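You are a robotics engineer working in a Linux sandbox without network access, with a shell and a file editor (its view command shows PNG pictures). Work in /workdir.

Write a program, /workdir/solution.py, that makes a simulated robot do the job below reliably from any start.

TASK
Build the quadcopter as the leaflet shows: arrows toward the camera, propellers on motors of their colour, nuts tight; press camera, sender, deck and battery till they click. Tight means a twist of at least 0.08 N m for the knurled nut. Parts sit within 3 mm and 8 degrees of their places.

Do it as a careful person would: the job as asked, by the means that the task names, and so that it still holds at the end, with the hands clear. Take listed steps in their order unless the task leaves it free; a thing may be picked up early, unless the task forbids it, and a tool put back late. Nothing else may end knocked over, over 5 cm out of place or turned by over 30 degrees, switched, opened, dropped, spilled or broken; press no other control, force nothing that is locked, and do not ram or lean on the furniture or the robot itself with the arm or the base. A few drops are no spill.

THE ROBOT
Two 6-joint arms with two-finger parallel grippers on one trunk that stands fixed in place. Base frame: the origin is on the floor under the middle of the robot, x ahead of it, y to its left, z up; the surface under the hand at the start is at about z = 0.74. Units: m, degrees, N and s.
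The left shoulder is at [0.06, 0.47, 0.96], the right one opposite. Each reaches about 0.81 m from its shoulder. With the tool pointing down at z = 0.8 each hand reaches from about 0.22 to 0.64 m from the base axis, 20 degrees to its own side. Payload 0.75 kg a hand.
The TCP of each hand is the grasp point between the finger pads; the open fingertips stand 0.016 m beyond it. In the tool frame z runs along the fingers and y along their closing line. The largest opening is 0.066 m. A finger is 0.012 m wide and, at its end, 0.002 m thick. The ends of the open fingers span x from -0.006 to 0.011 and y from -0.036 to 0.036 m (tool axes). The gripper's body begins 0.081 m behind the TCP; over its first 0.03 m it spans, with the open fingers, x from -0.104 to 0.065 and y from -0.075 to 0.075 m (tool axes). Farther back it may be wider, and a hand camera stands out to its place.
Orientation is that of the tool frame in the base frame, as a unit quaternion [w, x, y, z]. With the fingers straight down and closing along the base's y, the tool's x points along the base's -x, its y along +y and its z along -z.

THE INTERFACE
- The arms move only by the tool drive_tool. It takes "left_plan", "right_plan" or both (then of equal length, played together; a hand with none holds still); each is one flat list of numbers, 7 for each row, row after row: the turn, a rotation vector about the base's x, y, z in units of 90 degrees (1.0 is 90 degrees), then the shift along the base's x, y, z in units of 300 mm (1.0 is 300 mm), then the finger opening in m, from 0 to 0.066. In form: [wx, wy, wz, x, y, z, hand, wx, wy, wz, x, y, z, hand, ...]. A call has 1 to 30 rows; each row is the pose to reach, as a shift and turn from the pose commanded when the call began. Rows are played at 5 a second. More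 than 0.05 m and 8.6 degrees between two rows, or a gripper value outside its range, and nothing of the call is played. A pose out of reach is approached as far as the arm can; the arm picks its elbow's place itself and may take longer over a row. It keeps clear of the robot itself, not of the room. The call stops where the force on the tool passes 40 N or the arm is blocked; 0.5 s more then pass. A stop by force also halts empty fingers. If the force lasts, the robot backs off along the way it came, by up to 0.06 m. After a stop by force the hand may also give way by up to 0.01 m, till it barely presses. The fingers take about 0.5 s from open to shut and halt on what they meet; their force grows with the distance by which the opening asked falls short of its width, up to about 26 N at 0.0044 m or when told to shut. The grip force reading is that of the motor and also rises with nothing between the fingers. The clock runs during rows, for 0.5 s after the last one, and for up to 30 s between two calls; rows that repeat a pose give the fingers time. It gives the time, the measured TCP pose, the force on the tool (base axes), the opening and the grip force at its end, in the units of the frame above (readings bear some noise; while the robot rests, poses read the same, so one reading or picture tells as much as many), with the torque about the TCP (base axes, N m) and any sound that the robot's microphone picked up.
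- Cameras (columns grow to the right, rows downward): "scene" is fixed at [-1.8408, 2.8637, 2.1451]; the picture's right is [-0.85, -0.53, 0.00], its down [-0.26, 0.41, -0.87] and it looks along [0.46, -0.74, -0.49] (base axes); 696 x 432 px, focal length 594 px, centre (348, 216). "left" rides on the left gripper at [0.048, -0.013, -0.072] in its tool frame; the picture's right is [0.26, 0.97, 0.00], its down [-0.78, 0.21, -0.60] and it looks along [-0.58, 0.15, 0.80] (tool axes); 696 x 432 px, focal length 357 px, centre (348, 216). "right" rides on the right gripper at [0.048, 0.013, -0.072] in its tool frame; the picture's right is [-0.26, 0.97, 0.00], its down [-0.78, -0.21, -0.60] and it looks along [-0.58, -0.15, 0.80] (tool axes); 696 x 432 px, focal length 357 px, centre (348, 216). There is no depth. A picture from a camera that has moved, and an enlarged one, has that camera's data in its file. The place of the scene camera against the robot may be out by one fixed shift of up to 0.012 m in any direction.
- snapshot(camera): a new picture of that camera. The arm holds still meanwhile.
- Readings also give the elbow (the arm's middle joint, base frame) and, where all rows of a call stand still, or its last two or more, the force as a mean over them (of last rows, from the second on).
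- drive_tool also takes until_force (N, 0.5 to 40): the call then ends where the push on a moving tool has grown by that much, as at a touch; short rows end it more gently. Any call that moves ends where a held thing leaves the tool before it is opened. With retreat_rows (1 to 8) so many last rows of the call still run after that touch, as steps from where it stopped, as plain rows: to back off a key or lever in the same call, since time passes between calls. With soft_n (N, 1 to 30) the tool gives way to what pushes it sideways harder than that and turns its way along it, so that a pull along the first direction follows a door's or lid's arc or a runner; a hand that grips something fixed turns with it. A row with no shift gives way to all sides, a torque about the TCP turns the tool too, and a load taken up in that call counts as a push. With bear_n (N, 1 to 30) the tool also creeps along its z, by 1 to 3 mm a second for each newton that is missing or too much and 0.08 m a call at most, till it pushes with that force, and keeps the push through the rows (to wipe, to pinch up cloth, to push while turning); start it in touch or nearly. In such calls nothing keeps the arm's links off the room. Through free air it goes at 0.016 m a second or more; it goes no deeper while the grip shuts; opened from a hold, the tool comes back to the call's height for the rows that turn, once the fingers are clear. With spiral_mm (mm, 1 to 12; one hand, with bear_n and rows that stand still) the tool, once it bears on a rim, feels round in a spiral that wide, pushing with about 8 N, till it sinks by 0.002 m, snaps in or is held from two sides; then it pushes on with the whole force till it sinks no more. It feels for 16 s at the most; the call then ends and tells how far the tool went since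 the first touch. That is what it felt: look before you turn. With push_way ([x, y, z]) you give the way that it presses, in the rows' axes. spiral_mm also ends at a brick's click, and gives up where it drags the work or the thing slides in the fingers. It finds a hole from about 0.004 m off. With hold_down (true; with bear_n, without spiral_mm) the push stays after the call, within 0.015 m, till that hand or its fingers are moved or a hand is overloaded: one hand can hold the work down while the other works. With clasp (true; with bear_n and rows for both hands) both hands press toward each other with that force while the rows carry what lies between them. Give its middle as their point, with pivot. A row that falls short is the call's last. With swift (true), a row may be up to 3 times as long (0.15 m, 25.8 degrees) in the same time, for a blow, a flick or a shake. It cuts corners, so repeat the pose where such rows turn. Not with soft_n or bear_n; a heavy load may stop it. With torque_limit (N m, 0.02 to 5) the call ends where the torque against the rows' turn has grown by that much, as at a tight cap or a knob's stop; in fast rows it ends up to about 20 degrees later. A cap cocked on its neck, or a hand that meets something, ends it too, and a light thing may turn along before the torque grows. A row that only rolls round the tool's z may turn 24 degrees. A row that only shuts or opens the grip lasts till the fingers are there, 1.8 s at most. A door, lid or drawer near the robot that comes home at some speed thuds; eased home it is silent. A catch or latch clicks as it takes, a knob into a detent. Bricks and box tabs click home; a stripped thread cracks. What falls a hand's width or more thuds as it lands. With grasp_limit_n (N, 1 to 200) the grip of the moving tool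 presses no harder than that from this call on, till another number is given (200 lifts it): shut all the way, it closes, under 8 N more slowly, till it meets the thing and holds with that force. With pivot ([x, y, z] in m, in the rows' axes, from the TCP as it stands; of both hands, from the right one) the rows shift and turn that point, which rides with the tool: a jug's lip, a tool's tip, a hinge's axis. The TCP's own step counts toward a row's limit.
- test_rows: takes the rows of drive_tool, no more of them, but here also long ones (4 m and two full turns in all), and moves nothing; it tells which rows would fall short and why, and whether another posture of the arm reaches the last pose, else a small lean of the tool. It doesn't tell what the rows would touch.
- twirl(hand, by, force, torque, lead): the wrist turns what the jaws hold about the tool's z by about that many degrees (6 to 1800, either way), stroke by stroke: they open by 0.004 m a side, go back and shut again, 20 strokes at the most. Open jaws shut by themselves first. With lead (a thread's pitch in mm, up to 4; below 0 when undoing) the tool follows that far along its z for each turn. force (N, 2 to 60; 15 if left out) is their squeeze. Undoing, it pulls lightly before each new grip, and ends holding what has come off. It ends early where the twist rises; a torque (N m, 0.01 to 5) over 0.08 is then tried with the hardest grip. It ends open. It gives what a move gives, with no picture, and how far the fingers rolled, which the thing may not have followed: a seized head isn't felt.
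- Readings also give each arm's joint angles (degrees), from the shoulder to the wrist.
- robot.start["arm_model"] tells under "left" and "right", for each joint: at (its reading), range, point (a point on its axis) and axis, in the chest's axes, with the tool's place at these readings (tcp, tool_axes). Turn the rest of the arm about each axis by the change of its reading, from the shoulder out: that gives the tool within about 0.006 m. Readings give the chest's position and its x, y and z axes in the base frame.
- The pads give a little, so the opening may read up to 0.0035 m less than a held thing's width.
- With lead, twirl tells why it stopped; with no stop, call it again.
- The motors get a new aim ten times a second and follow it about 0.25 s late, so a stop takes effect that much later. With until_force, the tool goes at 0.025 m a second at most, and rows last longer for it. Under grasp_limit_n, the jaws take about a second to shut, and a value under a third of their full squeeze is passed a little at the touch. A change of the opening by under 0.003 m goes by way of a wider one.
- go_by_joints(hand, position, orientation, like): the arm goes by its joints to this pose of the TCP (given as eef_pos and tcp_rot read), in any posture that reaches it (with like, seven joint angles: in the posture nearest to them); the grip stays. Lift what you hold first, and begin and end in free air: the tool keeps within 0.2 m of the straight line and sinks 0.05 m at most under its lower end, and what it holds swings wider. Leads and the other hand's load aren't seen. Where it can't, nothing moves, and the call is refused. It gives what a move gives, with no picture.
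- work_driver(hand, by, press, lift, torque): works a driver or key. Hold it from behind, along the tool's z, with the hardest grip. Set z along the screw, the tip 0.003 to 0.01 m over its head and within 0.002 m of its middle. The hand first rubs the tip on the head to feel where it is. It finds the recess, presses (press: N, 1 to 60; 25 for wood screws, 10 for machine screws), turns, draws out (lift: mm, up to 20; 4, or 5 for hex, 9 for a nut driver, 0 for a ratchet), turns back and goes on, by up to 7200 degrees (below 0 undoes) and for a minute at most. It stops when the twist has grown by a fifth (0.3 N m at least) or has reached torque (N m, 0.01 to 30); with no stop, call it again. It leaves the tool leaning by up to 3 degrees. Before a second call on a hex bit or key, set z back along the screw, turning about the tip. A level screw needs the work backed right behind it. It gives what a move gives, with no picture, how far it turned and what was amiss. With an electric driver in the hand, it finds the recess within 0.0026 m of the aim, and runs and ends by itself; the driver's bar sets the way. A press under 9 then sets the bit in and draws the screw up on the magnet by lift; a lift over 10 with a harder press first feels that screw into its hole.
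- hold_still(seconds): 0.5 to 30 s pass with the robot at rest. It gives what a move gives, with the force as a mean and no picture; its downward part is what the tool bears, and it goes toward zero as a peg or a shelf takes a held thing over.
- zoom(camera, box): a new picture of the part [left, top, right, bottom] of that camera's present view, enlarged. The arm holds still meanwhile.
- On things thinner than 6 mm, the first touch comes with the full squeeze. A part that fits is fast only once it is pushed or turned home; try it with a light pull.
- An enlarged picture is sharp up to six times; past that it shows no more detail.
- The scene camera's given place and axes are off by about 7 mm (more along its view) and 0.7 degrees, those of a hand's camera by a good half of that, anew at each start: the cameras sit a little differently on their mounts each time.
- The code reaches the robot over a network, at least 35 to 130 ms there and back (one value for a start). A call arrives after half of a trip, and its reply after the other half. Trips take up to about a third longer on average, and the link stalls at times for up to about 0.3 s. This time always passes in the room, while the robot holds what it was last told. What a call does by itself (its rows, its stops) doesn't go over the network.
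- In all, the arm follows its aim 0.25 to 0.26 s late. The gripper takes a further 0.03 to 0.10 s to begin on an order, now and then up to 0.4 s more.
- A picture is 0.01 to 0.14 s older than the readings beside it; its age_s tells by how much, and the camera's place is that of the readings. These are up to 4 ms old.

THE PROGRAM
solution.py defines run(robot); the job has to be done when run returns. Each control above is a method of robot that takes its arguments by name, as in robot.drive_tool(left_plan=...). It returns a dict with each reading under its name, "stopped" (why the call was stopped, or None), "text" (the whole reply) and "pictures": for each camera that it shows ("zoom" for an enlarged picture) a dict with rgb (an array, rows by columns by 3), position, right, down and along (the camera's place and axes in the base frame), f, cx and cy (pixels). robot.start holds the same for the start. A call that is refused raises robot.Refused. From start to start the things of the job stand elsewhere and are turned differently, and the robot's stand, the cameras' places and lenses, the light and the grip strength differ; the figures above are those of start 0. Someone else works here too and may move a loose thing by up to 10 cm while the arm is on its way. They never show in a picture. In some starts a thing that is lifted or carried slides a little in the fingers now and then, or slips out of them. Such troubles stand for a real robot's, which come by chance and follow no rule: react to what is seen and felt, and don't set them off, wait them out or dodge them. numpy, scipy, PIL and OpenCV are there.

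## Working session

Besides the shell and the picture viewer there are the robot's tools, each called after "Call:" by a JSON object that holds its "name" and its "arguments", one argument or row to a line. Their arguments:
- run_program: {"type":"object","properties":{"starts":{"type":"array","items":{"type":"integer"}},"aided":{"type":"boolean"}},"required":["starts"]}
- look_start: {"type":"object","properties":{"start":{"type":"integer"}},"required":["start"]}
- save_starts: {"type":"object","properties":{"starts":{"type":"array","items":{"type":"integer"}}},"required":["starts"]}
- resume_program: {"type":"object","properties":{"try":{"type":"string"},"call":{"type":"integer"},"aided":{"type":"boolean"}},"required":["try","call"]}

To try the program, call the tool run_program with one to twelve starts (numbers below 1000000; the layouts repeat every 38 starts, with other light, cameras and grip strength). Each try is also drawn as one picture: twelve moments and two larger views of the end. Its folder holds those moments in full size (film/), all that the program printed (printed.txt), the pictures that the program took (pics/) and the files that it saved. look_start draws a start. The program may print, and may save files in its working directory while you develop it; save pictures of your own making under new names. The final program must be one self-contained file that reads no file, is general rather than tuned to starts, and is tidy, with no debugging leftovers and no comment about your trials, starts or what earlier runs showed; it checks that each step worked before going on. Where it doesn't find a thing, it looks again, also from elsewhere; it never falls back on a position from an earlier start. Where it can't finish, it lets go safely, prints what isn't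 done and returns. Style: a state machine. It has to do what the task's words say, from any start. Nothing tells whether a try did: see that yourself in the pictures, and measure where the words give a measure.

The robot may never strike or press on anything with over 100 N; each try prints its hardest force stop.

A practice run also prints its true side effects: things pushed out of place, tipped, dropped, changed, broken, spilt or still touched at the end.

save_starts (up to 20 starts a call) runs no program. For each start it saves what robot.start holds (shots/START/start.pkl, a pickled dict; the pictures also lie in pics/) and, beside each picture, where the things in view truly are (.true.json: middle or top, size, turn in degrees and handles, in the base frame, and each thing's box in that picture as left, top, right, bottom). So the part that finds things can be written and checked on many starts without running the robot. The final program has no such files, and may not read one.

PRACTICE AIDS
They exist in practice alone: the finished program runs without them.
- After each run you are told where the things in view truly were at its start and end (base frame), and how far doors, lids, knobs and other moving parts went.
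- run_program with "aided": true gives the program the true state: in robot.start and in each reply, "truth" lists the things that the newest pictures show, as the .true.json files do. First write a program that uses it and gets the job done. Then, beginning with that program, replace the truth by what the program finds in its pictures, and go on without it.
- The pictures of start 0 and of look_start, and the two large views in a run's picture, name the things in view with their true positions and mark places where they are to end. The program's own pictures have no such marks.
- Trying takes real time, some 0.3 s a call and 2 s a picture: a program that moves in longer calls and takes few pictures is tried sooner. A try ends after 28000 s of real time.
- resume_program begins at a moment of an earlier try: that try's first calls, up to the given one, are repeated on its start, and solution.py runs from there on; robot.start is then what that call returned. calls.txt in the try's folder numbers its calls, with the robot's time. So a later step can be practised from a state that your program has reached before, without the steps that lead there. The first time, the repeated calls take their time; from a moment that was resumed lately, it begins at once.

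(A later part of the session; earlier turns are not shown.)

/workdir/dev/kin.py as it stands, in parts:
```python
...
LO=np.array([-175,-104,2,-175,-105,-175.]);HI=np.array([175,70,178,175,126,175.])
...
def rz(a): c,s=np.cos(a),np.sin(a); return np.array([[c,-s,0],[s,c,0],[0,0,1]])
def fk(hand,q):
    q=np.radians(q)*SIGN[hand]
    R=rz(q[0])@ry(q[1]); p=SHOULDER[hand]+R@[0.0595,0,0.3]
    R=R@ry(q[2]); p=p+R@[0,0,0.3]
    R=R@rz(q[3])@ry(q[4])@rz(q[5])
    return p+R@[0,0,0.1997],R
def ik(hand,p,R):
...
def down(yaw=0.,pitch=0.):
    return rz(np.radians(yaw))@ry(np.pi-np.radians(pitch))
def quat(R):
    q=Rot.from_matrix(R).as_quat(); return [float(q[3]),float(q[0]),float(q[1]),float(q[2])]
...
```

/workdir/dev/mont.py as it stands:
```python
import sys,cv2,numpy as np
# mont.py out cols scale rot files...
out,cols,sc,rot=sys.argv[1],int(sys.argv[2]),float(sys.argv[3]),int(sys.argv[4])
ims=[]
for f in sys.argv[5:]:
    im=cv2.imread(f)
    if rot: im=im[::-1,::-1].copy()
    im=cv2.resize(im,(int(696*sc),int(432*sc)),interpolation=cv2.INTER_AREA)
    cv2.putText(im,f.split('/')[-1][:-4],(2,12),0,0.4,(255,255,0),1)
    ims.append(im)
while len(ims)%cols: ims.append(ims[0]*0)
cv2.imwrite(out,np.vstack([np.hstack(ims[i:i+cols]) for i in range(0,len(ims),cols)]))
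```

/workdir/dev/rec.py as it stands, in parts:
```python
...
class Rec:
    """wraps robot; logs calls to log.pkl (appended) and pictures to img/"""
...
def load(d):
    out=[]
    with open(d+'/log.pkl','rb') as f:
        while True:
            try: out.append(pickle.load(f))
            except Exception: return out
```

Call:
{"name": "run_program", "arguments": {
  "starts": [0,23,29],
  "aided": true
}}

```text
start 0: the program ran to its end; ended at 234 s after 330 calls; force stops 0; side effects: none; picture: runs/007_start0/film.png
truly, at the start (base frame, m): quadcopter frame middle [0.445, 0.056, 0.763], turned 76.0 degrees; orange stack spacer middle [0.43, 0.265, 0.753], turned -90.0 degrees; blue flight board middle [0.5, 0.265, 0.754], turned -90.0 degrees; purple standoff middle [0.499, 0.497, 0.754], turned -113.0 degrees; purple standoff middle [0.611, 0.346, 0.754], turned -101.0 degrees; blue propeller middle [0.371, -0.297, 0.756], turned -87.0 degrees; green propeller middle [0.503, -0.304, 0.756], turned -98.0 degrees; blue propeller middle [0.569, -0.308, 0.756], turned -89.0 degrees; green propeller middle [0.437, -0.301, 0.756], turned -100.0 degrees; white flight camera middle [0.413, 0.443, 0.754], turned 51.0 degrees; silver video sender middle [0.453, 0.479, 0.762], turned 118.0 degrees; top deck middle [0.51, 0.41, 0.757], turned -90.0 degrees; yellow flight battery middle [0.52, 0.335, 0.759], turned -90.0 degrees; knurled nut middle [0.587, -0.17, 0.75], turned -161.0 degrees; knurled nut middle [0.417, -0.168, 0.75], turned 177.0 degrees; knurled nut middle [0.353, -0.096, 0.746], turned 162.0 degrees
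truly, at the end (base frame, m): quadcopter frame middle [0.445, 0.056, 0.763], turned 76.0 degrees; orange stack spacer middle [0.43, 0.265, 0.753], turned -90.0 degrees; blue flight board middle [0.5, 0.265, 0.754], turned -90.0 degrees; blue propeller middle [0.371, -0.297, 0.756], turned -87.0 degrees; green propeller middle [0.503, -0.304, 0.756], turned -98.0 degrees; blue propeller middle [0.569, -0.308, 0.756], turned -89.0 degrees; green propeller middle [0.437, -0.301, 0.756], turned -100.0 degrees; top deck middle [0.51, 0.41, 0.757], turned -90.0 degrees; yellow flight battery middle [0.52, 0.335, 0.759], turned -90.0 degrees; knurled nut middle [0.587, -0.17, 0.75], turned -161.0 degrees; knurled nut middle [0.417, -0.168, 0.75], turned 177.0 degrees; grey electronics tray middle [0.455, 0.335, 0.747], turned -90.0 degrees; grey propeller tray middle [0.471, -0.278, 0.749], turned -93.0 degrees; yellow duster middle [0.641, -0.544, 0.757], its own corners [[0.704, -0.486, 0.744], [0.755, -0.56, 0.753], [0.523, -0.554, 0.741], [0.655, -0.481, 0.754]], 32% lying open
1797996836.7223232 1797997123.365354

start 23: the program ran to its end; ended at 243 s after 330 calls; force stops 0; side effects: none; picture: runs/007_start23/film.png
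truly, at the start (base frame, m): quadcopter frame middle [0.418, -0.026, 0.763], turned -89.0 degrees; red power board middle [0.35, 0.22, 0.754], turned -2.0 degrees; orange stack spacer middle [0.42, 0.217, 0.753], turned -92.0 degrees; blue flight board middle [0.49, 0.215, 0.754], turned -92.0 degrees; purple standoff middle [0.315, 0.309, 0.758], turned 35.0 degrees; purple standoff middle [0.412, 0.106, 0.754], turned -134.0 degrees; purple standoff middle [0.578, 0.241, 0.758], turned -153.0 degrees; blue propeller middle [0.349, -0.326, 0.756], turned -87.0 degrees; green propeller middle [0.481, -0.333, 0.756], turned -98.0 degrees; blue propeller middle [0.547, -0.337, 0.756], turned -89.0 degrees; green propeller middle [0.415, -0.33, 0.756], turned -100.0 degrees; white flight camera middle [0.544, 0.208, 0.754], turned -154.0 degrees; top deck middle [0.506, 0.359, 0.757], turned -92.0 degrees; yellow flight battery middle [0.513, 0.284, 0.759], turned -92.0 degrees; knurled nut middle [0.637, -0.376, 0.746], turned 154.0 degrees; knurled nut middle [0.603, -0.074, 0.746], turned -82.0 degrees
truly, at the end (base frame, m): quadcopter frame middle [0.418, -0.026, 0.763], turned -89.0 degrees; red power board middle [0.35, 0.22, 0.754], turned -2.0 degrees; orange stack spacer middle [0.42, 0.217, 0.753], turned -92.0 degrees; blue flight board middle [0.49, 0.215, 0.754], turned -92.0 degrees; purple standoff middle [0.412, 0.106, 0.754], turned -134.0 degrees; blue propeller middle [0.349, -0.326, 0.756], turned -87.0 degrees; green propeller middle [0.481, -0.333, 0.756], turned -98.0 degrees; blue propeller middle [0.547, -0.337, 0.756], turned -89.0 degrees; green propeller middle [0.415, -0.33, 0.756], turned -100.0 degrees; white flight camera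 middle [0.544, 0.208, 0.754], turned -154.0 degrees; silver video sender middle [0.547, 0.002, 0.762], turned -15.0 degrees; top deck middle [0.506, 0.359, 0.757], turned -92.0 degrees; yellow flight battery middle [0.513, 0.284, 0.759], turned -92.0 degrees; knurled nut middle [0.637, -0.376, 0.746], turned 154.0 degrees; knurled nut middle [0.603, -0.074, 0.746], turned -82.0 degrees; knurled nut middle [0.635, -0.284, 0.746], turned -64.0 degrees
1797996837.6637416 1797997127.979744

start 29: the program ran to its end; ended at 257 s after 330 calls; force stops 0; side effects: none; picture: runs/007_start29/film.png
truly, at the start (base frame, m): quadcopter frame middle [0.464, 0.019, 0.763], turned 99.0 degrees; red power board middle [0.367, 0.219, 0.754], turned -2.0 degrees; orange stack spacer middle [0.437, 0.216, 0.753], turned -92.0 degrees; blue flight board middle [0.507, 0.213, 0.754], turned -92.0 degrees; purple standoff middle [0.432, 0.424, 0.754], turned -119.0 degrees; purple standoff middle [0.389, 0.449, 0.754], turned -59.0 degrees; blue propeller middle [0.362, -0.286, 0.756], turned -85.0 degrees; green propeller middle [0.494, -0.288, 0.756], turned -96.0 degrees; blue propeller middle [0.56, -0.288, 0.756], turned -87.0 degrees; green propeller middle [0.428, -0.287, 0.756], turned -98.0 degrees; silver video sender middle [0.381, 0.402, 0.766], turned 54.0 degrees; top deck middle [0.523, 0.358, 0.757], turned -92.0 degrees; yellow flight battery middle [0.618, -0.012, 0.755], turned 0.0 degrees; knurled nut middle [0.525, -0.163, 0.75], turned -87.0 degrees; knurled nut middle [0.646, -0.356, 0.746], turned 99.0 degrees; grey propeller tray middle [0.461, -0.262, 0.749], turned -91.0 degrees
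truly, at the end (base frame, m): quadcopter frame middle [0.464, 0.019, 0.763], turned 99.0 degrees; red power board middle [0.367, 0.219, 0.754], turned -2.0 degrees; orange stack spacer middle [0.437, 0.216, 0.753], turned -92.0 degrees; blue flight board middle [0.507, 0.213, 0.754], turned -92.0 degrees; blue propeller middle [0.362, -0.286, 0.756], turned -85.0 degrees; blue propeller middle [0.56, -0.288, 0.756], turned -87.0 degrees; green propeller middle [0.428, -0.287, 0.756], turned -98.0 degrees; silver video sender middle [0.381, 0.402, 0.766], turned 54.0 degrees; top deck middle [0.523, 0.358, 0.757], turned -92.0 degrees; yellow flight battery middle [0.618, -0.012, 0.755], turned 0.0 degrees; knurled nut middle [0.607, -0.081, 0.746], turned -121.0 degrees; knurled nut middle [0.525, -0.163, 0.75], turned -87.0 degrees; knurled nut middle [0.646, -0.356, 0.746], turned 99.0 degrees; grey electronics tray middle [0.465, 0.285, 0.747], turned -92.0 degrees; grey propeller tray middle [0.461, -0.262, 0.749], turned -91.0 degrees; teal junior t-shirt middle [0.666, 0.549, 0.778], its own corners (two of the hem, then the upper outer ends) [[0.659, 0.526, 0.773], [0.692, 0.547, 0.746], [0.607, 0.573, 0.745], [0.762, 0.61, 0.745]], the middle of its top edge [0.681, 0.619, 0.746], 17% lying open
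1797996837.73143 1797997132.6831212
```

```bash
cd /workdir; python - <<'E'
import sys; sys.path.insert(0,'dev')
from rec import load; from kin import *
np.set_printoptions(precision=1,suppress=True,linewidth=170)
L=load('runs/007_start23')
import collections
T=collections.defaultdict(list)
for a,b in zip(L,L[1:]): T[b['name']].append(b['wall']-a['wall'])
print({k:np.mean(v) for k,v in T.items()})
h='left';p0=None;c=np.zeros(3);i=0
for e in L:
    if e['tag']=='steps' and (e['kw'].get('hand')==h or h+'_plan' in e['kw']):
        r=e['r'];p=np.array(r[h+'_eef_pos']);R=mat(r[h+'_tcp_rot'])
        if p0 is None: p0=np.array(e['kw']['position']);R0=mat(e['kw']['orientation'])
        elif 'hand' in e['kw']: break
        else: c+=np.array(e['kw'][h+'_plan'][3:6])*300
        if i%2==0: print(c,(p-p0)*1e3,np.degrees(Rot.from_matrix(R@R0.T).as_rotvec()),r[h+'_contact_force'],r[h+'_wrist_torque'],((ik(h,p,R)-ik(h,p0+c/1e3,R0))*100).round())
        i+=1
E
python dev/mont.py /tmp/m.png 3 0.7 0 runs/007_start23/img/00{04,06,08,10,12,14}_left.jpg runs/007_start29/img/00{04,08,16}_left.jpg $(ls runs/007_start29/img/*right.jpg | sed -n '2p;4p;6p')
```

```text
{'go_by_joints': np.float64(1.5304726441701253), 'snapshot': np.float64(0.8481107571768383), 'drive_tool': np.float64(0.6362909144825406)}
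[0. 0. 0.] [ -1.    3.8 -17.5] [ 2.2  1.  -0.2] [4.6, -5.9, -1.5] [0.11, 0.04, -0.02] [  1. 210. -27. -47.  56.  -1.]
[2. 0. 0.] [ -1.5   3.8 -17.3] [ 2.1  1.1 -0.1] [2.2, -3.2, -1.3] [0.04, -0.01, 0.0] [ 22. 179.  24. -42.  31.  28.]
[4. 0. 0.] [ -0.9   3.8 -17.1] [ 2.   1.  -0.2] [-0.9, 1.1, -2.3] [-0.01, -0.05, 0.0] [ 34. 153.  66. -40.  -0.  29.]
[6. 0. 0.] [  1.7   3.8 -15.3] [ 1.8  0.9 -0.1] [-1.2, 1.4, -1.9] [-0.02, -0.06, -0.04] [ 27. 134.  61. -36.   6.  30.]
[8. 0. 0.] [  3.6   3.9 -13.9] [ 1.6  0.8 -0.1] [-0.6, 1.2, -1.4] [-0.02, -0.08, 0.0] [ 28. 105.  85. -41. -14.  34.]
[6. 0. 0.] [  3.8   3.8 -13.6] [ 1.6  0.8 -0.1] [0.5, -0.7, -1.6] [-0.01, -0.05, -0.03] [  7. 128.  40. -36.   8.  10.]
[4. 0. 0.] [  3.1   3.6 -13.7] [ 1.5  0.9 -0. ] [2.5, -3.8, -1.4] [0.18, 0.03, 0.0] [-10. 148.   7. -14.  24.  -7.]
[2. 0. 0.] [  1.3   4.3 -16.1] [ 1.6  1.  -0. ] [3.3, -4.4, -1.4] [0.11, 0.01, 0.03] [-20. 165.  27.  -6.  -4. -19.]
[0. 0. 0.] [ -0.8   3.9 -16.5] [ 1.7  1.1 -0. ] [3.6, -5.7, -1.2] [0.08, 0.02, 0.01] [-14. 182.   4. -10.  18. -13.]
[-2.  0.  0.] [ -3.1   4.9 -18.6] [ 1.8  1.3 -0. ] [3.9, -5.3, -1.8] [0.12, 0.07, 0.0] [-24. 193.  28.   7.   2. -29.]
[-4.  0.  0.] [ -5.4   4.2 -18. ] [ 1.7  1.3 -0.1] [3.7, -6.5, -1.2] [0.1, 0.1, -0.02] [-20. 192.  18.  20.   7. -43.]
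[-2.  0.  0.] [ -5.4   4.2 -17.8] [ 1.7  1.3 -0.1] [2.0, -3.0, -1.9] [0.02, 0.02, 0.01] [ -1. 169.  52.  15.  -5. -21.]
[0. 0. 0.] [ -5.3   4.1 -17.7] [ 1.7  1.2 -0.1] [-0.2, 0.3, -2.4] [-0.1, -0.06, 0.03] [ 21. 145.  94.   3. -30.   8.]
[0. 2. 0.] [ -4.2   4.5 -16.9] [ 1.8  1.2 -0.1] [1.9, -2.7, -0.9] [0.07, 0.03, -0.02] [ 26. 177.  21.  -8.  17.  16.]
[0. 4. 0.] [ -3.6   6.9 -18. ] [ 1.8  1.3 -0.1] [4.2, -5.5, -1.0] [0.07, 0.07, 0.05] [ 15. 192.  18.  -0.  14.   1.]
[0. 6. 0.] [ -3.4   8.4 -18.5] [ 1.8  1.3 -0.1] [3.0, -5.5, -1.6] [0.12, 0.04, -0.03] [ 16. 206.   5.  -1.  13.   4.]
[0. 8. 0.] [ -2.8  10.6 -18.3] [ 1.8  1.3 -0.1] [4.2, -5.6, -1.5] [0.09, 0.07, 0.02] [  9. 208.  -2.  -0.  17.  -4.]
[0. 6. 0.] [ -2.8  10.6 -17.9] [ 1.8  1.2 -0.1] [-0.2, -0.5, -1.8] [-0.06, -0.02, -0.03] [ -2. 170.  57.  -6. -13. -12.]
[0. 4. 0.] [ -2.8  10.3 -17.1] [ 1.8  1.2 -0.1] [-0.3, 0.1, -1.5] [-0.1, -0.14, -0.01] [-14. 138.  94.  -3. -19. -25.]
[0. 2. 0.] [ -2.1   7.6 -14.3] [ 1.4  1.  -0. ] [-1.1, 2.1, -1.3] [-0.07, -0.04, -0.03] [-16. 108.  91.  -2. -27. -17.]
[0. 0. 0.] [ -1.1   5.8 -11.3] [ 1.2  0.8 -0. ] [-2.8, 3.3, -0.7] [-0.09, -0.09, 0.03] [-27.  76.  87.  -3. -16. -28.]
[ 0. -2.  0.] [-0.8  3.4 -8.9] [ 0.9  0.7 -0. ] [-2.7, 4.7, -0.6] [-0.14, -0.06, -0.04] [-30.  47.  90.   6. -22. -36.]
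[ 0. -4.  0.] [-0.6  0.2 -7.4] [0.7 0.5 0.1] [-3.6, 4.5, 0.1] [-0.12, -0.07, 0.0] [-22.  40.  74.   1. -24. -15.]
[ 0. -2.  0.] [-0.7 -0.  -7.6] [ 0.8  0.6 -0. ] [0.8, -0.4, 1.4] [0.04, 0.07, 0.01] [ -9.  79.   8.   8.  12. -17.]
[0. 0. 0.] [-2.1  1.5 -9.9] [ 1.   0.8 -0. ] [1.9, -2.8, 0.8] [0.11, 0.05, 0.01] [  7. 105.   9.   8.  12.  -0.]
[0. 0. 2.] [ -2.2   1.7 -10. ] [ 1.   0.8 -0.1] [0.6, -1.4, -2.1] [-0.08, 0.0, 0.01] [  7. 117.  32.   8. -23. -11.]
[0. 0. 4.] [-2.7  2.6 -9.9] [ 1.2  0.9 -0.1] [1.1, -1.7, -1.6] [-0.14, -0.04, 0.01] [  4. 127.  50.  11. -27. -14.]
[0. 0. 6.] [ -3.    3.6 -10.1] [ 1.5  1.1 -0.1] [0.8, -0.8, -2.3] [-0.13, -0.09, -0.02] [  3. 144.  64.   3. -25. -11.]
[0. 0. 8.] [-3.9  4.5 -9.8] [ 1.8  1.2 -0.1] [0.2, 0.4, -2.2] [-0.1, -0.07, -0.01] [  9. 152.  82.  -6. -20.  -1.]
[0. 0. 6.] [-3.7  4.3 -9.3] [ 1.6  1.1 -0. ] [0.8, -1.8, -1.2] [0.06, 0.08, -0.03] [  7. 129.  71.  -2.  -2.   6.]
[0. 0. 4.] [-2.9  3.5 -8.8] [ 1.5  1.1 -0. ] [0.2, -1.2, -0.2] [0.08, 0.07, 0.01] [  3. 122.  34.   3.  27.  -2.]
[0. 0. 2.] [-2.3  2.4 -8.8] [ 1.1  0.8 -0. ] [1.2, -2.3, -0.4] [0.11, 0.07, -0.01] [  5. 105.  26.   4.  10.  -1.]
[0. 0. 0.] [-2.   2.1 -8.7] [ 1.   0.8 -0. ] [1.0, -1.9, 0.6] [0.08, 0.0, -0.02] [ 2. 88. 14.  9. 24. -6.]
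[ 0.  0. -2.] [-1.9  2.  -9.2] [ 0.9  0.7 -0. ] [0.5, -1.4, 0.7] [0.11, 0.09, 0.0] [ 4. 73.  9.  1. 34. -1.]
[ 0.  0. -4.] [-1.6  1.5 -9.4] [ 0.6  0.5 -0. ] [1.0, -0.6, 2.1] [0.07, 0.11, 0.0] [ 2. 52. 12. 10. 20. -7.]
[ 0.  0. -2.] [-1.7  1.8 -9.8] [ 0.6  0.5 -0. ] [0.6, -1.6, 0.8] [0.02, 0.05, -0.01] [  1.  65.  39.   9. -20.  -7.]
[0. 0. 0.] [ -2.1   2.2 -10.1] [ 0.9  0.7 -0. ] [-0.3, -0.2, 0.1] [-0.14, -0.07, -0.03] [  5.  91.  39.   0. -14.   2.]
```

View /tmp/m.png

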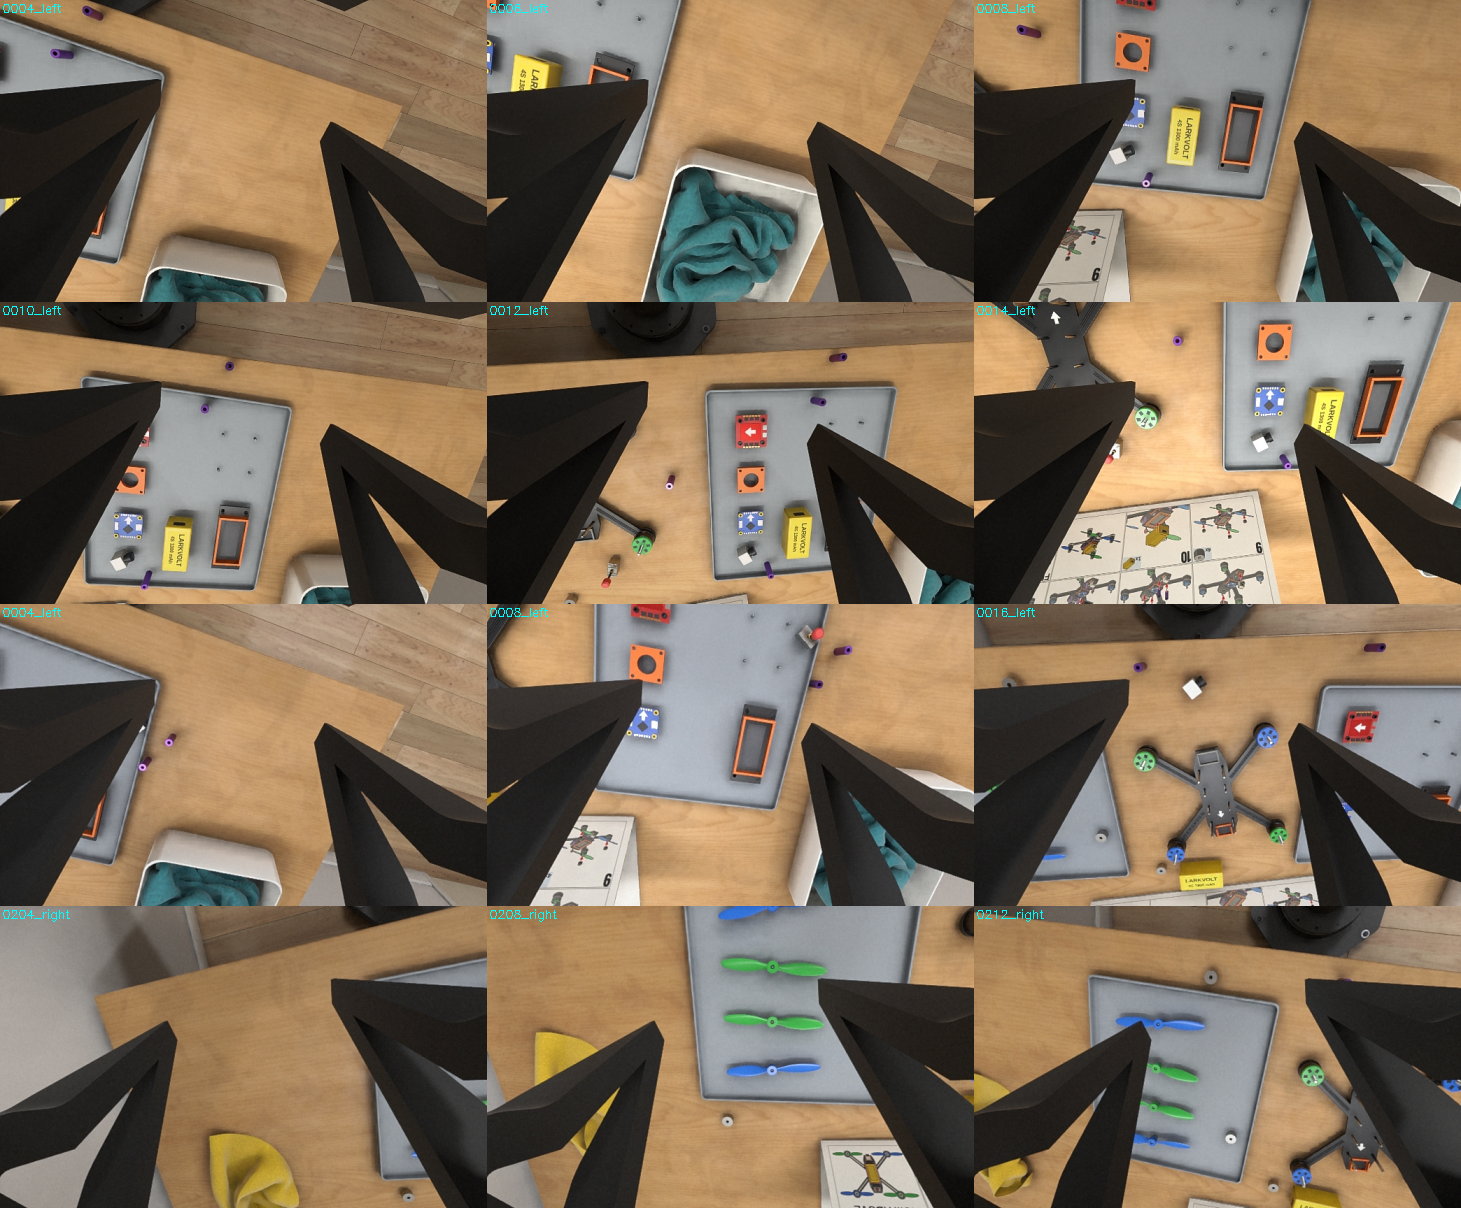

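```bash
cd /workdir
cat > solution.py <<'E'
import numpy as np, time, os, sys
sys.path.insert(0,'/workdir/dev')
from kin import *
from rec import Rec
def proj(c,P):
    d=np.asarray(P)-c['position']; z=d@c['along']
    return np.array([c['cx']+c['f']*(d@c['right'])/z,c['cy']+c['f']*(d@c['down'])/z])
def zoom(robot,cam,u,v,k):
    w,h=696/k,432/k
    l=int(np.clip(u-w/2,0,696-w)); t=int(np.clip(v-h/2,0,432-h))
    return robot.zoom(camera=cam,box=[l,t,int(l+w),int(t+h)])
def run(robot):
    robot=Rec(robot); t0=time.time()
    rng=np.random.default_rng(0)
    TR=robot.start['truth']
    fr=[t for t in TR if 'frame' in t['name']][0]; F=np.array(fr['centre'])
    cur={}
    def go(h,p,R):
        try:
            r=robot.go_by_joints(hand=h,position=[float(x) for x in p],orientation=quat(R)); cur[h]=(np.array(p,float),R); return r
        except robot.Refused as e: return None
    def step(h,p,R,w=0.066,n=1,**kw):
        p0,R0=cur[h]; rv=Rot.from_matrix(R@R0.T).as_rotvec()/(np.pi/2); d=(np.array(p)-p0)/0.3
        rows=[]
        for i in range(1,n+1): rows+=[*(rv*i/n),*(d*i/n),w]
        cur[h]=(np.array(p,float),R)
        return robot.drive_tool(**{h+'_plan':[float(x) for x in rows]},**kw)
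    def ok(h,p,R):
        q=ik(h,p,R)
        return not(q is None or (q<LO+5).any() or (q>HI-5).any() or q[2]<25)
    go('left',[0.33,0.45,1.05],down(0,0)); go('right',[0.33,-0.45,1.05],down(0,0))
    def views(h,P,name,k,n=4,dist=0.17):
        sg=1 if h=='left' else -1; robot.tag=name
        for yaw in np.linspace(-135,135,n):
          for tr in range(200):
            R=down(yaw+rng.uniform(-30,30),rng.uniform(-10,25))
            v=R@np.array([-0.5,0.13*sg,0.856]); c=np.array(P)-v*(dist+rng.uniform(0,0.06)); p=c-R@np.array([0.048,-0.013*sg,-0.072])
            if not ok(h,p,R) or p[2]<0.83 or (p-0.15*R[:,2])[0]>0.56: continue
            if go(h,p,R):
                robot.snapshot(camera=h); zoom(robot,h,348,180,k); break
    if fr['yaw']==76:
        for t in TR:
            if t['name'] in('orange stack spacer','blue flight board','white flight camera','silver video sender'): views('left',t['centre'],t['name'],2.5,3)
            if t['name'] in('top deck','yellow flight battery'): views('left',t['centre'],t['name'],1.6,4)
        views('left',[0.36,0.265,0.754],'red power board',2.5,3)
        go('left',[0.33,0.45,1.05],down(0,0))
        views('right',[0.371, -0.297, 0.756],'blue propeller',2,4)
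        views('right',[0.437, -0.301, 0.756],'green propeller',2,3)
        views('right',[0.353, -0.096, 0.746],'knurled nut',3,3)
    if fr['yaw']==-95:
        A=rz(np.radians(-95))
        for nm,l in (('front',[0,-0.055,0]),('rear',[0,0.055,0]),('mid',[0,0,0]),('motor',[0.081,0.081,0]),('motor',[0.081,-0.081,0])):
            views('right',F+A@l,nm,2,5)
        go('right',[0.33,-0.45,1.05],down(0,0))
        robot.tag='grip'
        go('left',[0.35,0.2,0.98],down(-90,55))
        for yaw in (0,90,180):
            go('right',[0.35,-0.05,0.95],down(yaw,0))
            for w in (0.066,0.0):
                step('right',*cur['right'],w); c=robot.snapshot(camera='left')['pictures']['left']; zoom(robot,'left',*proj(c,[0.35,-0.05,0.98]),2.5)
        go('right',[0.35,-0.3,0.95],down(0,0))
        robot.tag='fingers'
        for w in (0.0,0.01,0.02,0.035,0.05,0.066):
            step('right',*cur['right'],w); robot.snapshot(camera='right')
    if fr['yaw']==-89:
        for h,p,R in (('right',[0.42,-0.05,0.86],down(40,0)),('right',[0.4,-0.3,0.85],down(-40,0)),('left',[0.42,-0.08,0.86],down(-55,25))):
            go(h,p,R); robot.tag='fric'; q0=ik(h,p,R); q=q0.copy(); d=np.ones(6)
            for i in range(110):
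                flip=rng.random(6)<0.15; flip|=(q-q0)*d>2; d=np.where(flip,-d,d)
                q=q+d*(np.exp(rng.uniform(np.log(0.04),np.log(0.8),6))+flip*np.array([.4,1.2,.6,.6,.4,.4]))
                step(h,*fk(h,q))
            robot.tag=''; go(h,[0.33,0.45*(1 if h=='left' else -1),1.05],down(0,0))
        robot.tag='carry'; h='right'; R=down(0,0)
        go(h,F+[0,0,0.1],R); step(h,[F[0],F[1],0.77],R,0.066,10); robot.snapshot(camera=h)
        r=step(h,*cur[h],0.0,1); print(r['right_width'],r['right_eef_pos'],r['right_contact_force'],r['right_grasp_force'])
        r=step(h,[F[0],F[1],0.81],R,0.0,10); robot.snapshot(camera=h);print(r['right_width'],r['right_eef_pos'],r['right_contact_force'])
        R=down(80,0)
        r=step(h,[0.39,-0.075,0.81],R,0.0,15); robot.snapshot(camera=h)
        r=step(h,[0.39,-0.075,0.77],R,0.0,10); step(h,*cur[h],0.066); step(h,[0.39,-0.075,0.9],R,0.066,6); robot.snapshot(camera=h)
    print(time.time()-t0)
E
```

```text
(no output)
```

Call:
{"name": "run_program", "arguments": {
  "starts": [0,1,23],
  "aided": true
}}

```text
start 0: the program ran to its end; ended at 100 s after 102 calls; force stops 0; side effects: none; picture: runs/008_start0/film.png
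truly, at the start (base frame, m): quadcopter frame middle [0.445, 0.056, 0.763], turned 76.0 degrees; orange stack spacer middle [0.43, 0.265, 0.753], turned -90.0 degrees; blue flight board middle [0.5, 0.265, 0.754], turned -90.0 degrees; purple standoff middle [0.499, 0.497, 0.754], turned -113.0 degrees; purple standoff middle [0.611, 0.346, 0.754], turned -101.0 degrees; blue propeller middle [0.371, -0.297, 0.756], turned -87.0 degrees; green propeller middle [0.503, -0.304, 0.756], turned -98.0 degrees; blue propeller middle [0.569, -0.308, 0.756], turned -89.0 degrees; green propeller middle [0.437, -0.301, 0.756], turned -100.0 degrees; white flight camera middle [0.413, 0.443, 0.754], turned 51.0 degrees; silver video sender middle [0.453, 0.479, 0.762], turned 118.0 degrees; top deck middle [0.51, 0.41, 0.757], turned -90.0 degrees; yellow flight battery middle [0.52, 0.335, 0.759], turned -90.0 degrees; knurled nut middle [0.587, -0.17, 0.75], turned -161.0 degrees; knurled nut middle [0.417, -0.168, 0.75], turned 177.0 degrees; knurled nut middle [0.353, -0.096, 0.746], turned 162.0 degrees
truly, at the end (base frame, m): quadcopter frame middle [0.445, 0.056, 0.763], turned 76.0 degrees; red power board middle [0.36, 0.265, 0.754], turned 0.0 degrees; orange stack spacer middle [0.43, 0.265, 0.753], turned -90.0 degrees; blue flight board middle [0.5, 0.265, 0.754], turned -90.0 degrees; purple standoff middle [0.301, 0.059, 0.754], turned -152.0 degrees; purple standoff middle [0.276, 0.261, 0.754], turned -67.0 degrees; top deck middle [0.51, 0.41, 0.757], turned -90.0 degrees; yellow flight battery middle [0.52, 0.335, 0.759], turned -90.0 degrees; knurled nut middle [0.417, -0.168, 0.75], turned 177.0 degrees; knurled nut middle [0.353, -0.096, 0.746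], turned 162.0 degrees; grey propeller tray middle [0.471, -0.278, 0.749], turned -93.0 degrees; grey electronics tray middle [0.455, 0.335, 0.747], turned -90.0 degrees; quadcopter leaflet middle [0.753, 0.067, 0.873], turned -87.0 degrees
121.50809955596924

start 1: the program ran to its end; ended at 96 s after 113 calls; force stops 0; side effects: none; picture: runs/008_start1/film.png
truly, at the start (base frame, m): quadcopter frame middle [0.378, -0.119, 0.763], turned -95.0 degrees; red power board middle [0.36, 0.115, 0.754], turned 0.0 degrees; orange stack spacer middle [0.43, 0.115, 0.753], turned -90.0 degrees; blue flight board middle [0.5, 0.115, 0.754], turned -90.0 degrees; purple standoff middle [0.279, 0.207, 0.754], turned 54.0 degrees; purple standoff middle [0.425, 0.064, 0.758], turned 77.0 degrees; purple standoff middle [0.316, 0.111, 0.758], turned -157.0 degrees; blue propeller middle [0.374, -0.451, 0.756], turned -77.0 degrees; green propeller middle [0.505, -0.436, 0.756], turned -88.0 degrees; blue propeller middle [0.57, -0.428, 0.756], turned -79.0 degrees; green propeller middle [0.439, -0.443, 0.756], turned -90.0 degrees; silver video sender middle [0.413, 0.328, 0.762], turned 4.0 degrees; top deck middle [0.564, -0.013, 0.746], turned -51.0 degrees; yellow flight battery middle [0.496, 0.185, 0.759], turned -61.0 degrees; knurled nut middle [0.501, -0.272, 0.746], turned 170.0 degrees; knurled nut middle [0.488, -0.337, 0.75], turned 83.0 degrees
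truly, at the end (base frame, m): quadcopter frame middle [0.378, -0.119, 0.763], turned -95.0 degrees; blue propeller middle [0.374, -0.451, 0.756], turned -77.0 degrees; green propeller middle [0.505, -0.436, 0.756], turned -88.0 degrees; blue propeller middle [0.57, -0.428, 0.756], turned -79.0 degrees; green propeller middle [0.439, -0.443, 0.756], turned -90.0 degrees; top deck middle [0.564, -0.013, 0.746], turned -51.0 degrees; yellow flight battery middle [0.496, 0.185, 0.759], turned -61.0 degrees; knurled nut middle [0.501, -0.272, 0.746], turned 170.0 degrees; knurled nut middle [0.488, -0.337, 0.75], turned 83.0 degrees; knurled nut middle [0.55, -0.166, 0.746], turned 71.0 degrees; knurled nut middle [0.27, -0.328, 0.746], turned -93.0 degrees; grey propeller tray middle [0.469, -0.415, 0.749], turned -83.0 degrees; grey electronics tray middle [0.455, 0.185, 0.747], turned -90.0 degrees; teal junior t-shirt middle [0.666, 0.449, 0.778], its own corners (two of the hem, then the upper outer ends) [[0.659, 0.426, 0.773], [0.692, 0.447, 0.746], [0.607, 0.473, 0.745], [0.762, 0.51, 0.745]], the middle of its top edge [0.681, 0.519, 0.746], 17% lying open
118.73839449882507

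start 23: the program ran to its end; ended at 300 s after 350 calls; force stops 1, the hardest at 41 N; side effects: none; picture: runs/008_start23/film.png
truly, at the start (base frame, m): quadcopter frame middle [0.418, -0.026, 0.763], turned -89.0 degrees; red power board middle [0.35, 0.22, 0.754], turned -2.0 degrees; orange stack spacer middle [0.42, 0.217, 0.753], turned -92.0 degrees; blue flight board middle [0.49, 0.215, 0.754], turned -92.0 degrees; purple standoff middle [0.315, 0.309, 0.758], turned 35.0 degrees; purple standoff middle [0.412, 0.106, 0.754], turned -134.0 degrees; purple standoff middle [0.578, 0.241, 0.758], turned -153.0 degrees; blue propeller middle [0.349, -0.326, 0.756], turned -87.0 degrees; green propeller middle [0.481, -0.333, 0.756], turned -98.0 degrees; blue propeller middle [0.547, -0.337, 0.756], turned -89.0 degrees; green propeller middle [0.415, -0.33, 0.756], turned -100.0 degrees; white flight camera middle [0.544, 0.208, 0.754], turned -154.0 degrees; top deck middle [0.506, 0.359, 0.757], turned -92.0 degrees; yellow flight battery middle [0.513, 0.284, 0.759], turned -92.0 degrees; knurled nut middle [0.637, -0.376, 0.746], turned 154.0 degrees; knurled nut middle [0.603, -0.074, 0.746], turned -82.0 degrees
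truly, at the end (base frame, m): quadcopter frame middle [0.38, -0.044, 0.763], turned -83.0 degrees; red power board middle [0.35, 0.22, 0.754], turned -2.0 degrees; orange stack spacer middle [0.42, 0.217, 0.753], turned -92.0 degrees; blue flight board middle [0.49, 0.215, 0.754], turned -92.0 degrees; purple standoff middle [0.315, 0.309, 0.758], turned 35.0 degrees; purple standoff middle [0.412, 0.106, 0.754], turned -134.0 degrees; purple standoff middle [0.578, 0.241, 0.758], turned -153.0 degrees; blue propeller middle [0.349, -0.326, 0.756], turned -87.0 degrees; green propeller middle [0.481, -0.333, 0.756], turned -98.0 degrees; blue propeller middle [0.547, -0.337, 0.756], turned -89.0 degrees; green propeller middle [0.415, -0.33, 0.756], turned -100.0 degrees; white flight camera middle [0.544, 0.208, 0.754], turned -154.0 degrees; silver video sender middle [0.547, 0.002, 0.762], turned -15.0 degrees; top deck middle [0.506, 0.359, 0.757], turned -92.0 degrees; yellow flight battery middle [0.513, 0.284, 0.759], turned -92.0 degrees; knurled nut middle [0.603, -0.074, 0.746], turned -82.0 degrees
0.0329 [0.4196, -0.0311, 0.7683] [-4.1, -5.9, 8.0] 25.1
0.0 [0.4133, -0.0353, 0.7827] [-6.7, -7.9, 1.4]
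252.26096773147583
```

```bash
cd /workdir; python - <<'E'
import sys; sys.path.insert(0,'dev')
from rec import load
L=load('runs/008_start23')
for e in L:
    if e['tag']=='carry':
        r=e['r']; print(e['n'],e['name'],r['stopped'],r.get('right_eef_pos'),r.get('right_width'),r.get('right_contact_force'),[ (t['centre'],t['yaw'],t['tilt']) for t in r.get('truth',[]) if 'frame' in t['name']], [l for l in r['text'].split('\n') if not l.startswith(('left','right','chest','time'))], [k for k in r if not k.startswith(('left','right','chest'))])
L=load('runs/008_start1')
print([(e['n'],e['tag']) for e in L if e['name']=='zoom'])
E
python dev/mont.py /tmp/m.png 3 0.7 1 runs/008_start1/img/00{83,86,90,93,97}_zoom.jpg runs/008_start1/img/0100_zoom.jpg; python dev/mont.py /tmp/m2.png 3 0.7 0 $(ls runs/008_start23/img/*right.jpg | tail -4) runs/008_start1/img/01{03,05}_right.jpg
```

```text
339 go_by_joints None [0.4136, -0.029, 0.8543] 0.066 [-6.9, -6.7, -0.2] [([0.418, -0.026, 0.763], -89.0, 0)] [] ['stopped', 'text', 'time', 'truth', 'pictures']
340 drive_tool None [0.4166, -0.0275, 0.7688] 0.066 [2.9, 2.0, 9.8] [([0.418, -0.026, 0.763], -89.0, 0)] [] ['stopped', 'text', 'time', 'truth', 'pictures']
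341 snapshot None None None None [([0.418, -0.026, 0.763], -89.0, 0)] ['taken'] ['stopped', 'text', 'taken', 'truth', 'pictures']
342 drive_tool None [0.4196, -0.0311, 0.7683] 0.0329 [-4.1, -5.9, 8.0] [([0.42, -0.02, 0.763], -89.0, 0)] [] ['stopped', 'text', 'time', 'truth', 'pictures']
343 drive_tool stopped in row 10 (right hand): the held thing left the tool; the commanded pose is now the measured one [0.4133, -0.0353, 0.7827] 0.0 [-6.7, -7.9, 1.4] [([0.408, -0.021, 0.763], -83.0, 0)] ['stopped in row 10 (right hand): the held thing left the tool; the commanded pose is now the measured one'] ['stopped', 'text', 'time', 'stopped in row 10 (right hand)', 'truth', 'pictures']
344 snapshot None None None None [([0.408, -0.021, 0.763], -83.0, 0)] ['taken'] ['stopped', 'text', 'taken', 'truth', 'pictures']
345 drive_tool None [0.3834, -0.0858, 0.7724] 0.0 [5.3, 5.8, -3.3] [([0.402, -0.042, 0.763], -82.0, 0)] [] ['stopped', 'text', 'time', 'truth', 'pictures']
346 snapshot None None None None [([0.402, -0.042, 0.763], -82.0, 0)] ['taken'] ['stopped', 'text', 'taken', 'truth', 'pictures']
347 drive_tool stopped in row 10 (right hand): the force on the tool passed its limit at 41 N (the readings are from after the stop); the commanded pose is now the measured one [0.3868, -0.0816, 0.7673] 0.0 [-3.0, -2.4, 1.4] [([0.402, -0.042, 0.763], -82.0, 0)] ['stops so far: 1, the hardest at 41 N', 'stopped in row 10 (right hand): the force on the tool passed its limit at 41 N (the readings are from after the stop); the commanded pose is now the measured one'] ['stopped', 'text', 'time', 'stops so far', 'stopped in row 10 (right hand)', 'truth', 'pictures']
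348 drive_tool None [0.3971, -0.088, 0.7689] 0.0654 [2.5, -0.6, 0.8] [([0.387, -0.041, 0.763], -82.0, 0)] ['stops so far: 1, the hardest at 41 N'] ['stopped', 'text', 'time', 'stops so far', 'truth', 'pictures']
349 drive_tool None [0.387, -0.0828, 0.8839] 0.0659 [0.2, 0.0, -3.2] [([0.38, -0.044, 0.763], -83.0, 0)] ['stops so far: 1, the hardest at 41 N'] ['stopped', 'text', 'time', 'stops so far', 'truth', 'pictures']
350 snapshot None None None None [([0.38, -0.044, 0.763], -83.0, 0)] ['taken'] ['stopped', 'text', 'taken', 'truth', 'pictures']
[(5, 'front'), (8, 'front'), (11, 'front'), (14, 'front'), (17, 'front'), (20, 'rear'), (23, 'rear'), (26, 'rear'), (29, 'rear'), (32, 'rear'), (35, 'mid'), (38, 'mid'), (41, 'mid'), (44, 'mid'), (47, 'mid'), (50, 'motor'), (53, 'motor'), (56, 'motor'), (59, 'motor'), (62, 'motor'), (65, 'motor'), (68, 'motor'), (71, 'motor'), (74, 'motor'), (77, 'motor'), (83, 'grip'), (86, 'grip'), (90, 'grip'), (93, 'grip'), (97, 'grip'), (100, 'grip')]
```

View /tmp/m.png

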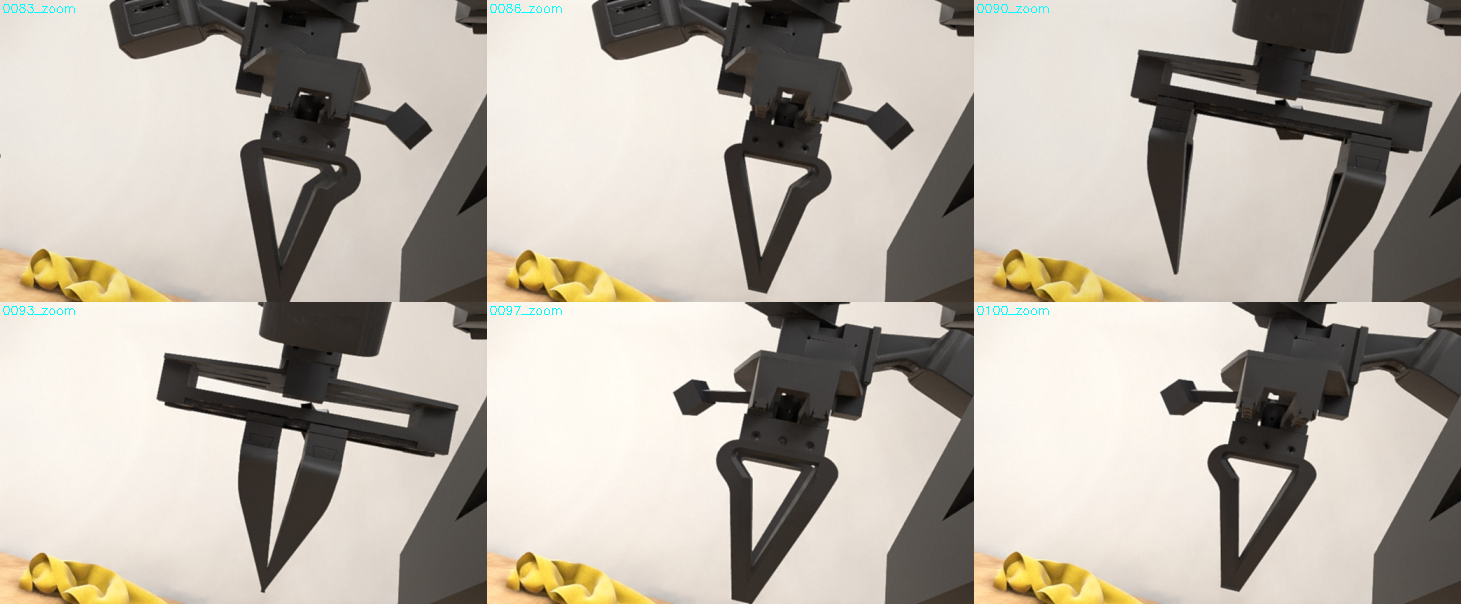

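View /tmp/m2.png

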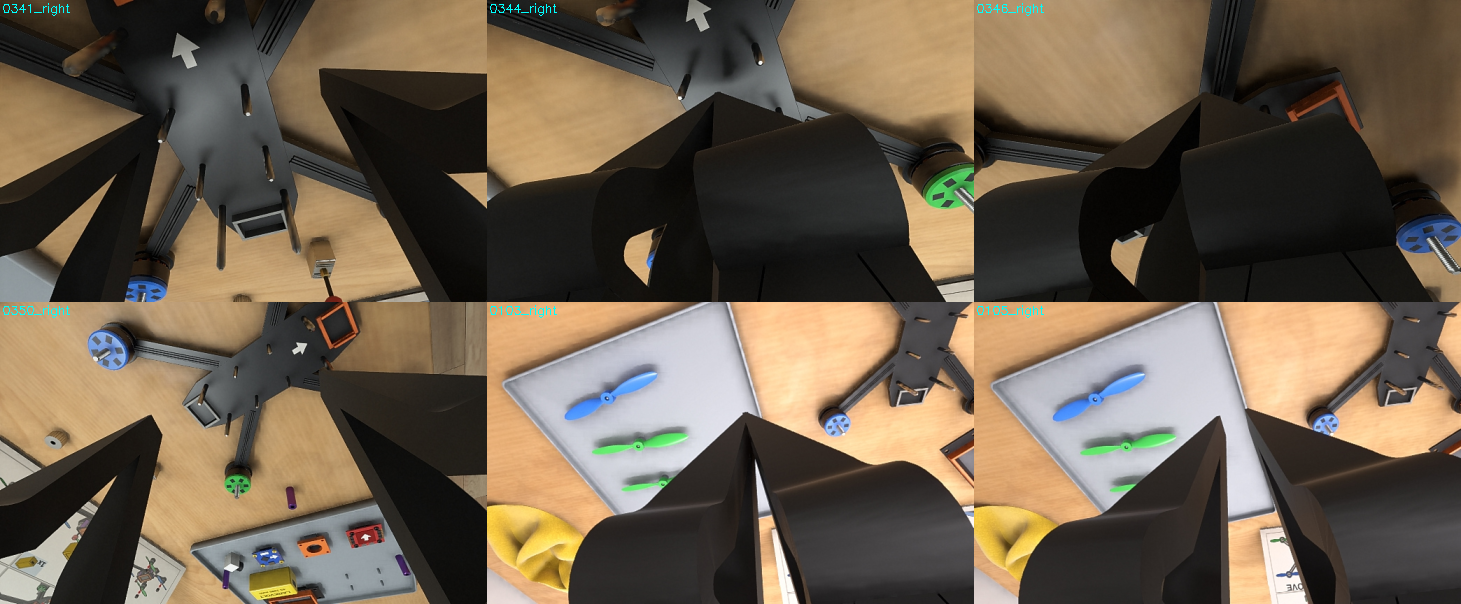

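```bash
cd /workdir; python dev/mont.py /tmp/m.png 2 1 1 runs/008_start1/img/00{05,11,23,29,53,68}_zoom.jpg; python - <<'E'
import sys; sys.path.insert(0,'dev')
from rec import load
L=load('runs/008_start0')
print([(e['n'],e['tag'].split()[-1]) for e in L if e['name']=='zoom'])
E
python dev/mont.py /tmp/m2.png 4 0.55 1 $(ls runs/008_start0/img/*zoom.jpg | sed -n '4p;7,13p;15p;17,18p;21,22p;24,26p;28,29p;31,32p')
```

```text
[(5, 'spacer'), (8, 'spacer'), (11, 'spacer'), (14, 'board'), (17, 'board'), (20, 'board'), (23, 'camera'), (26, 'camera'), (29, 'camera'), (32, 'sender'), (35, 'sender'), (38, 'sender'), (41, 'deck'), (44, 'deck'), (47, 'deck'), (50, 'deck'), (53, 'battery'), (56, 'battery'), (59, 'battery'), (62, 'battery'), (65, 'board'), (68, 'board'), (71, 'board'), (75, 'propeller'), (78, 'propeller'), (81, 'propeller'), (84, 'propeller'), (87, 'propeller'), (90, 'propeller'), (93, 'propeller'), (96, 'nut'), (99, 'nut'), (102, 'nut')]
```

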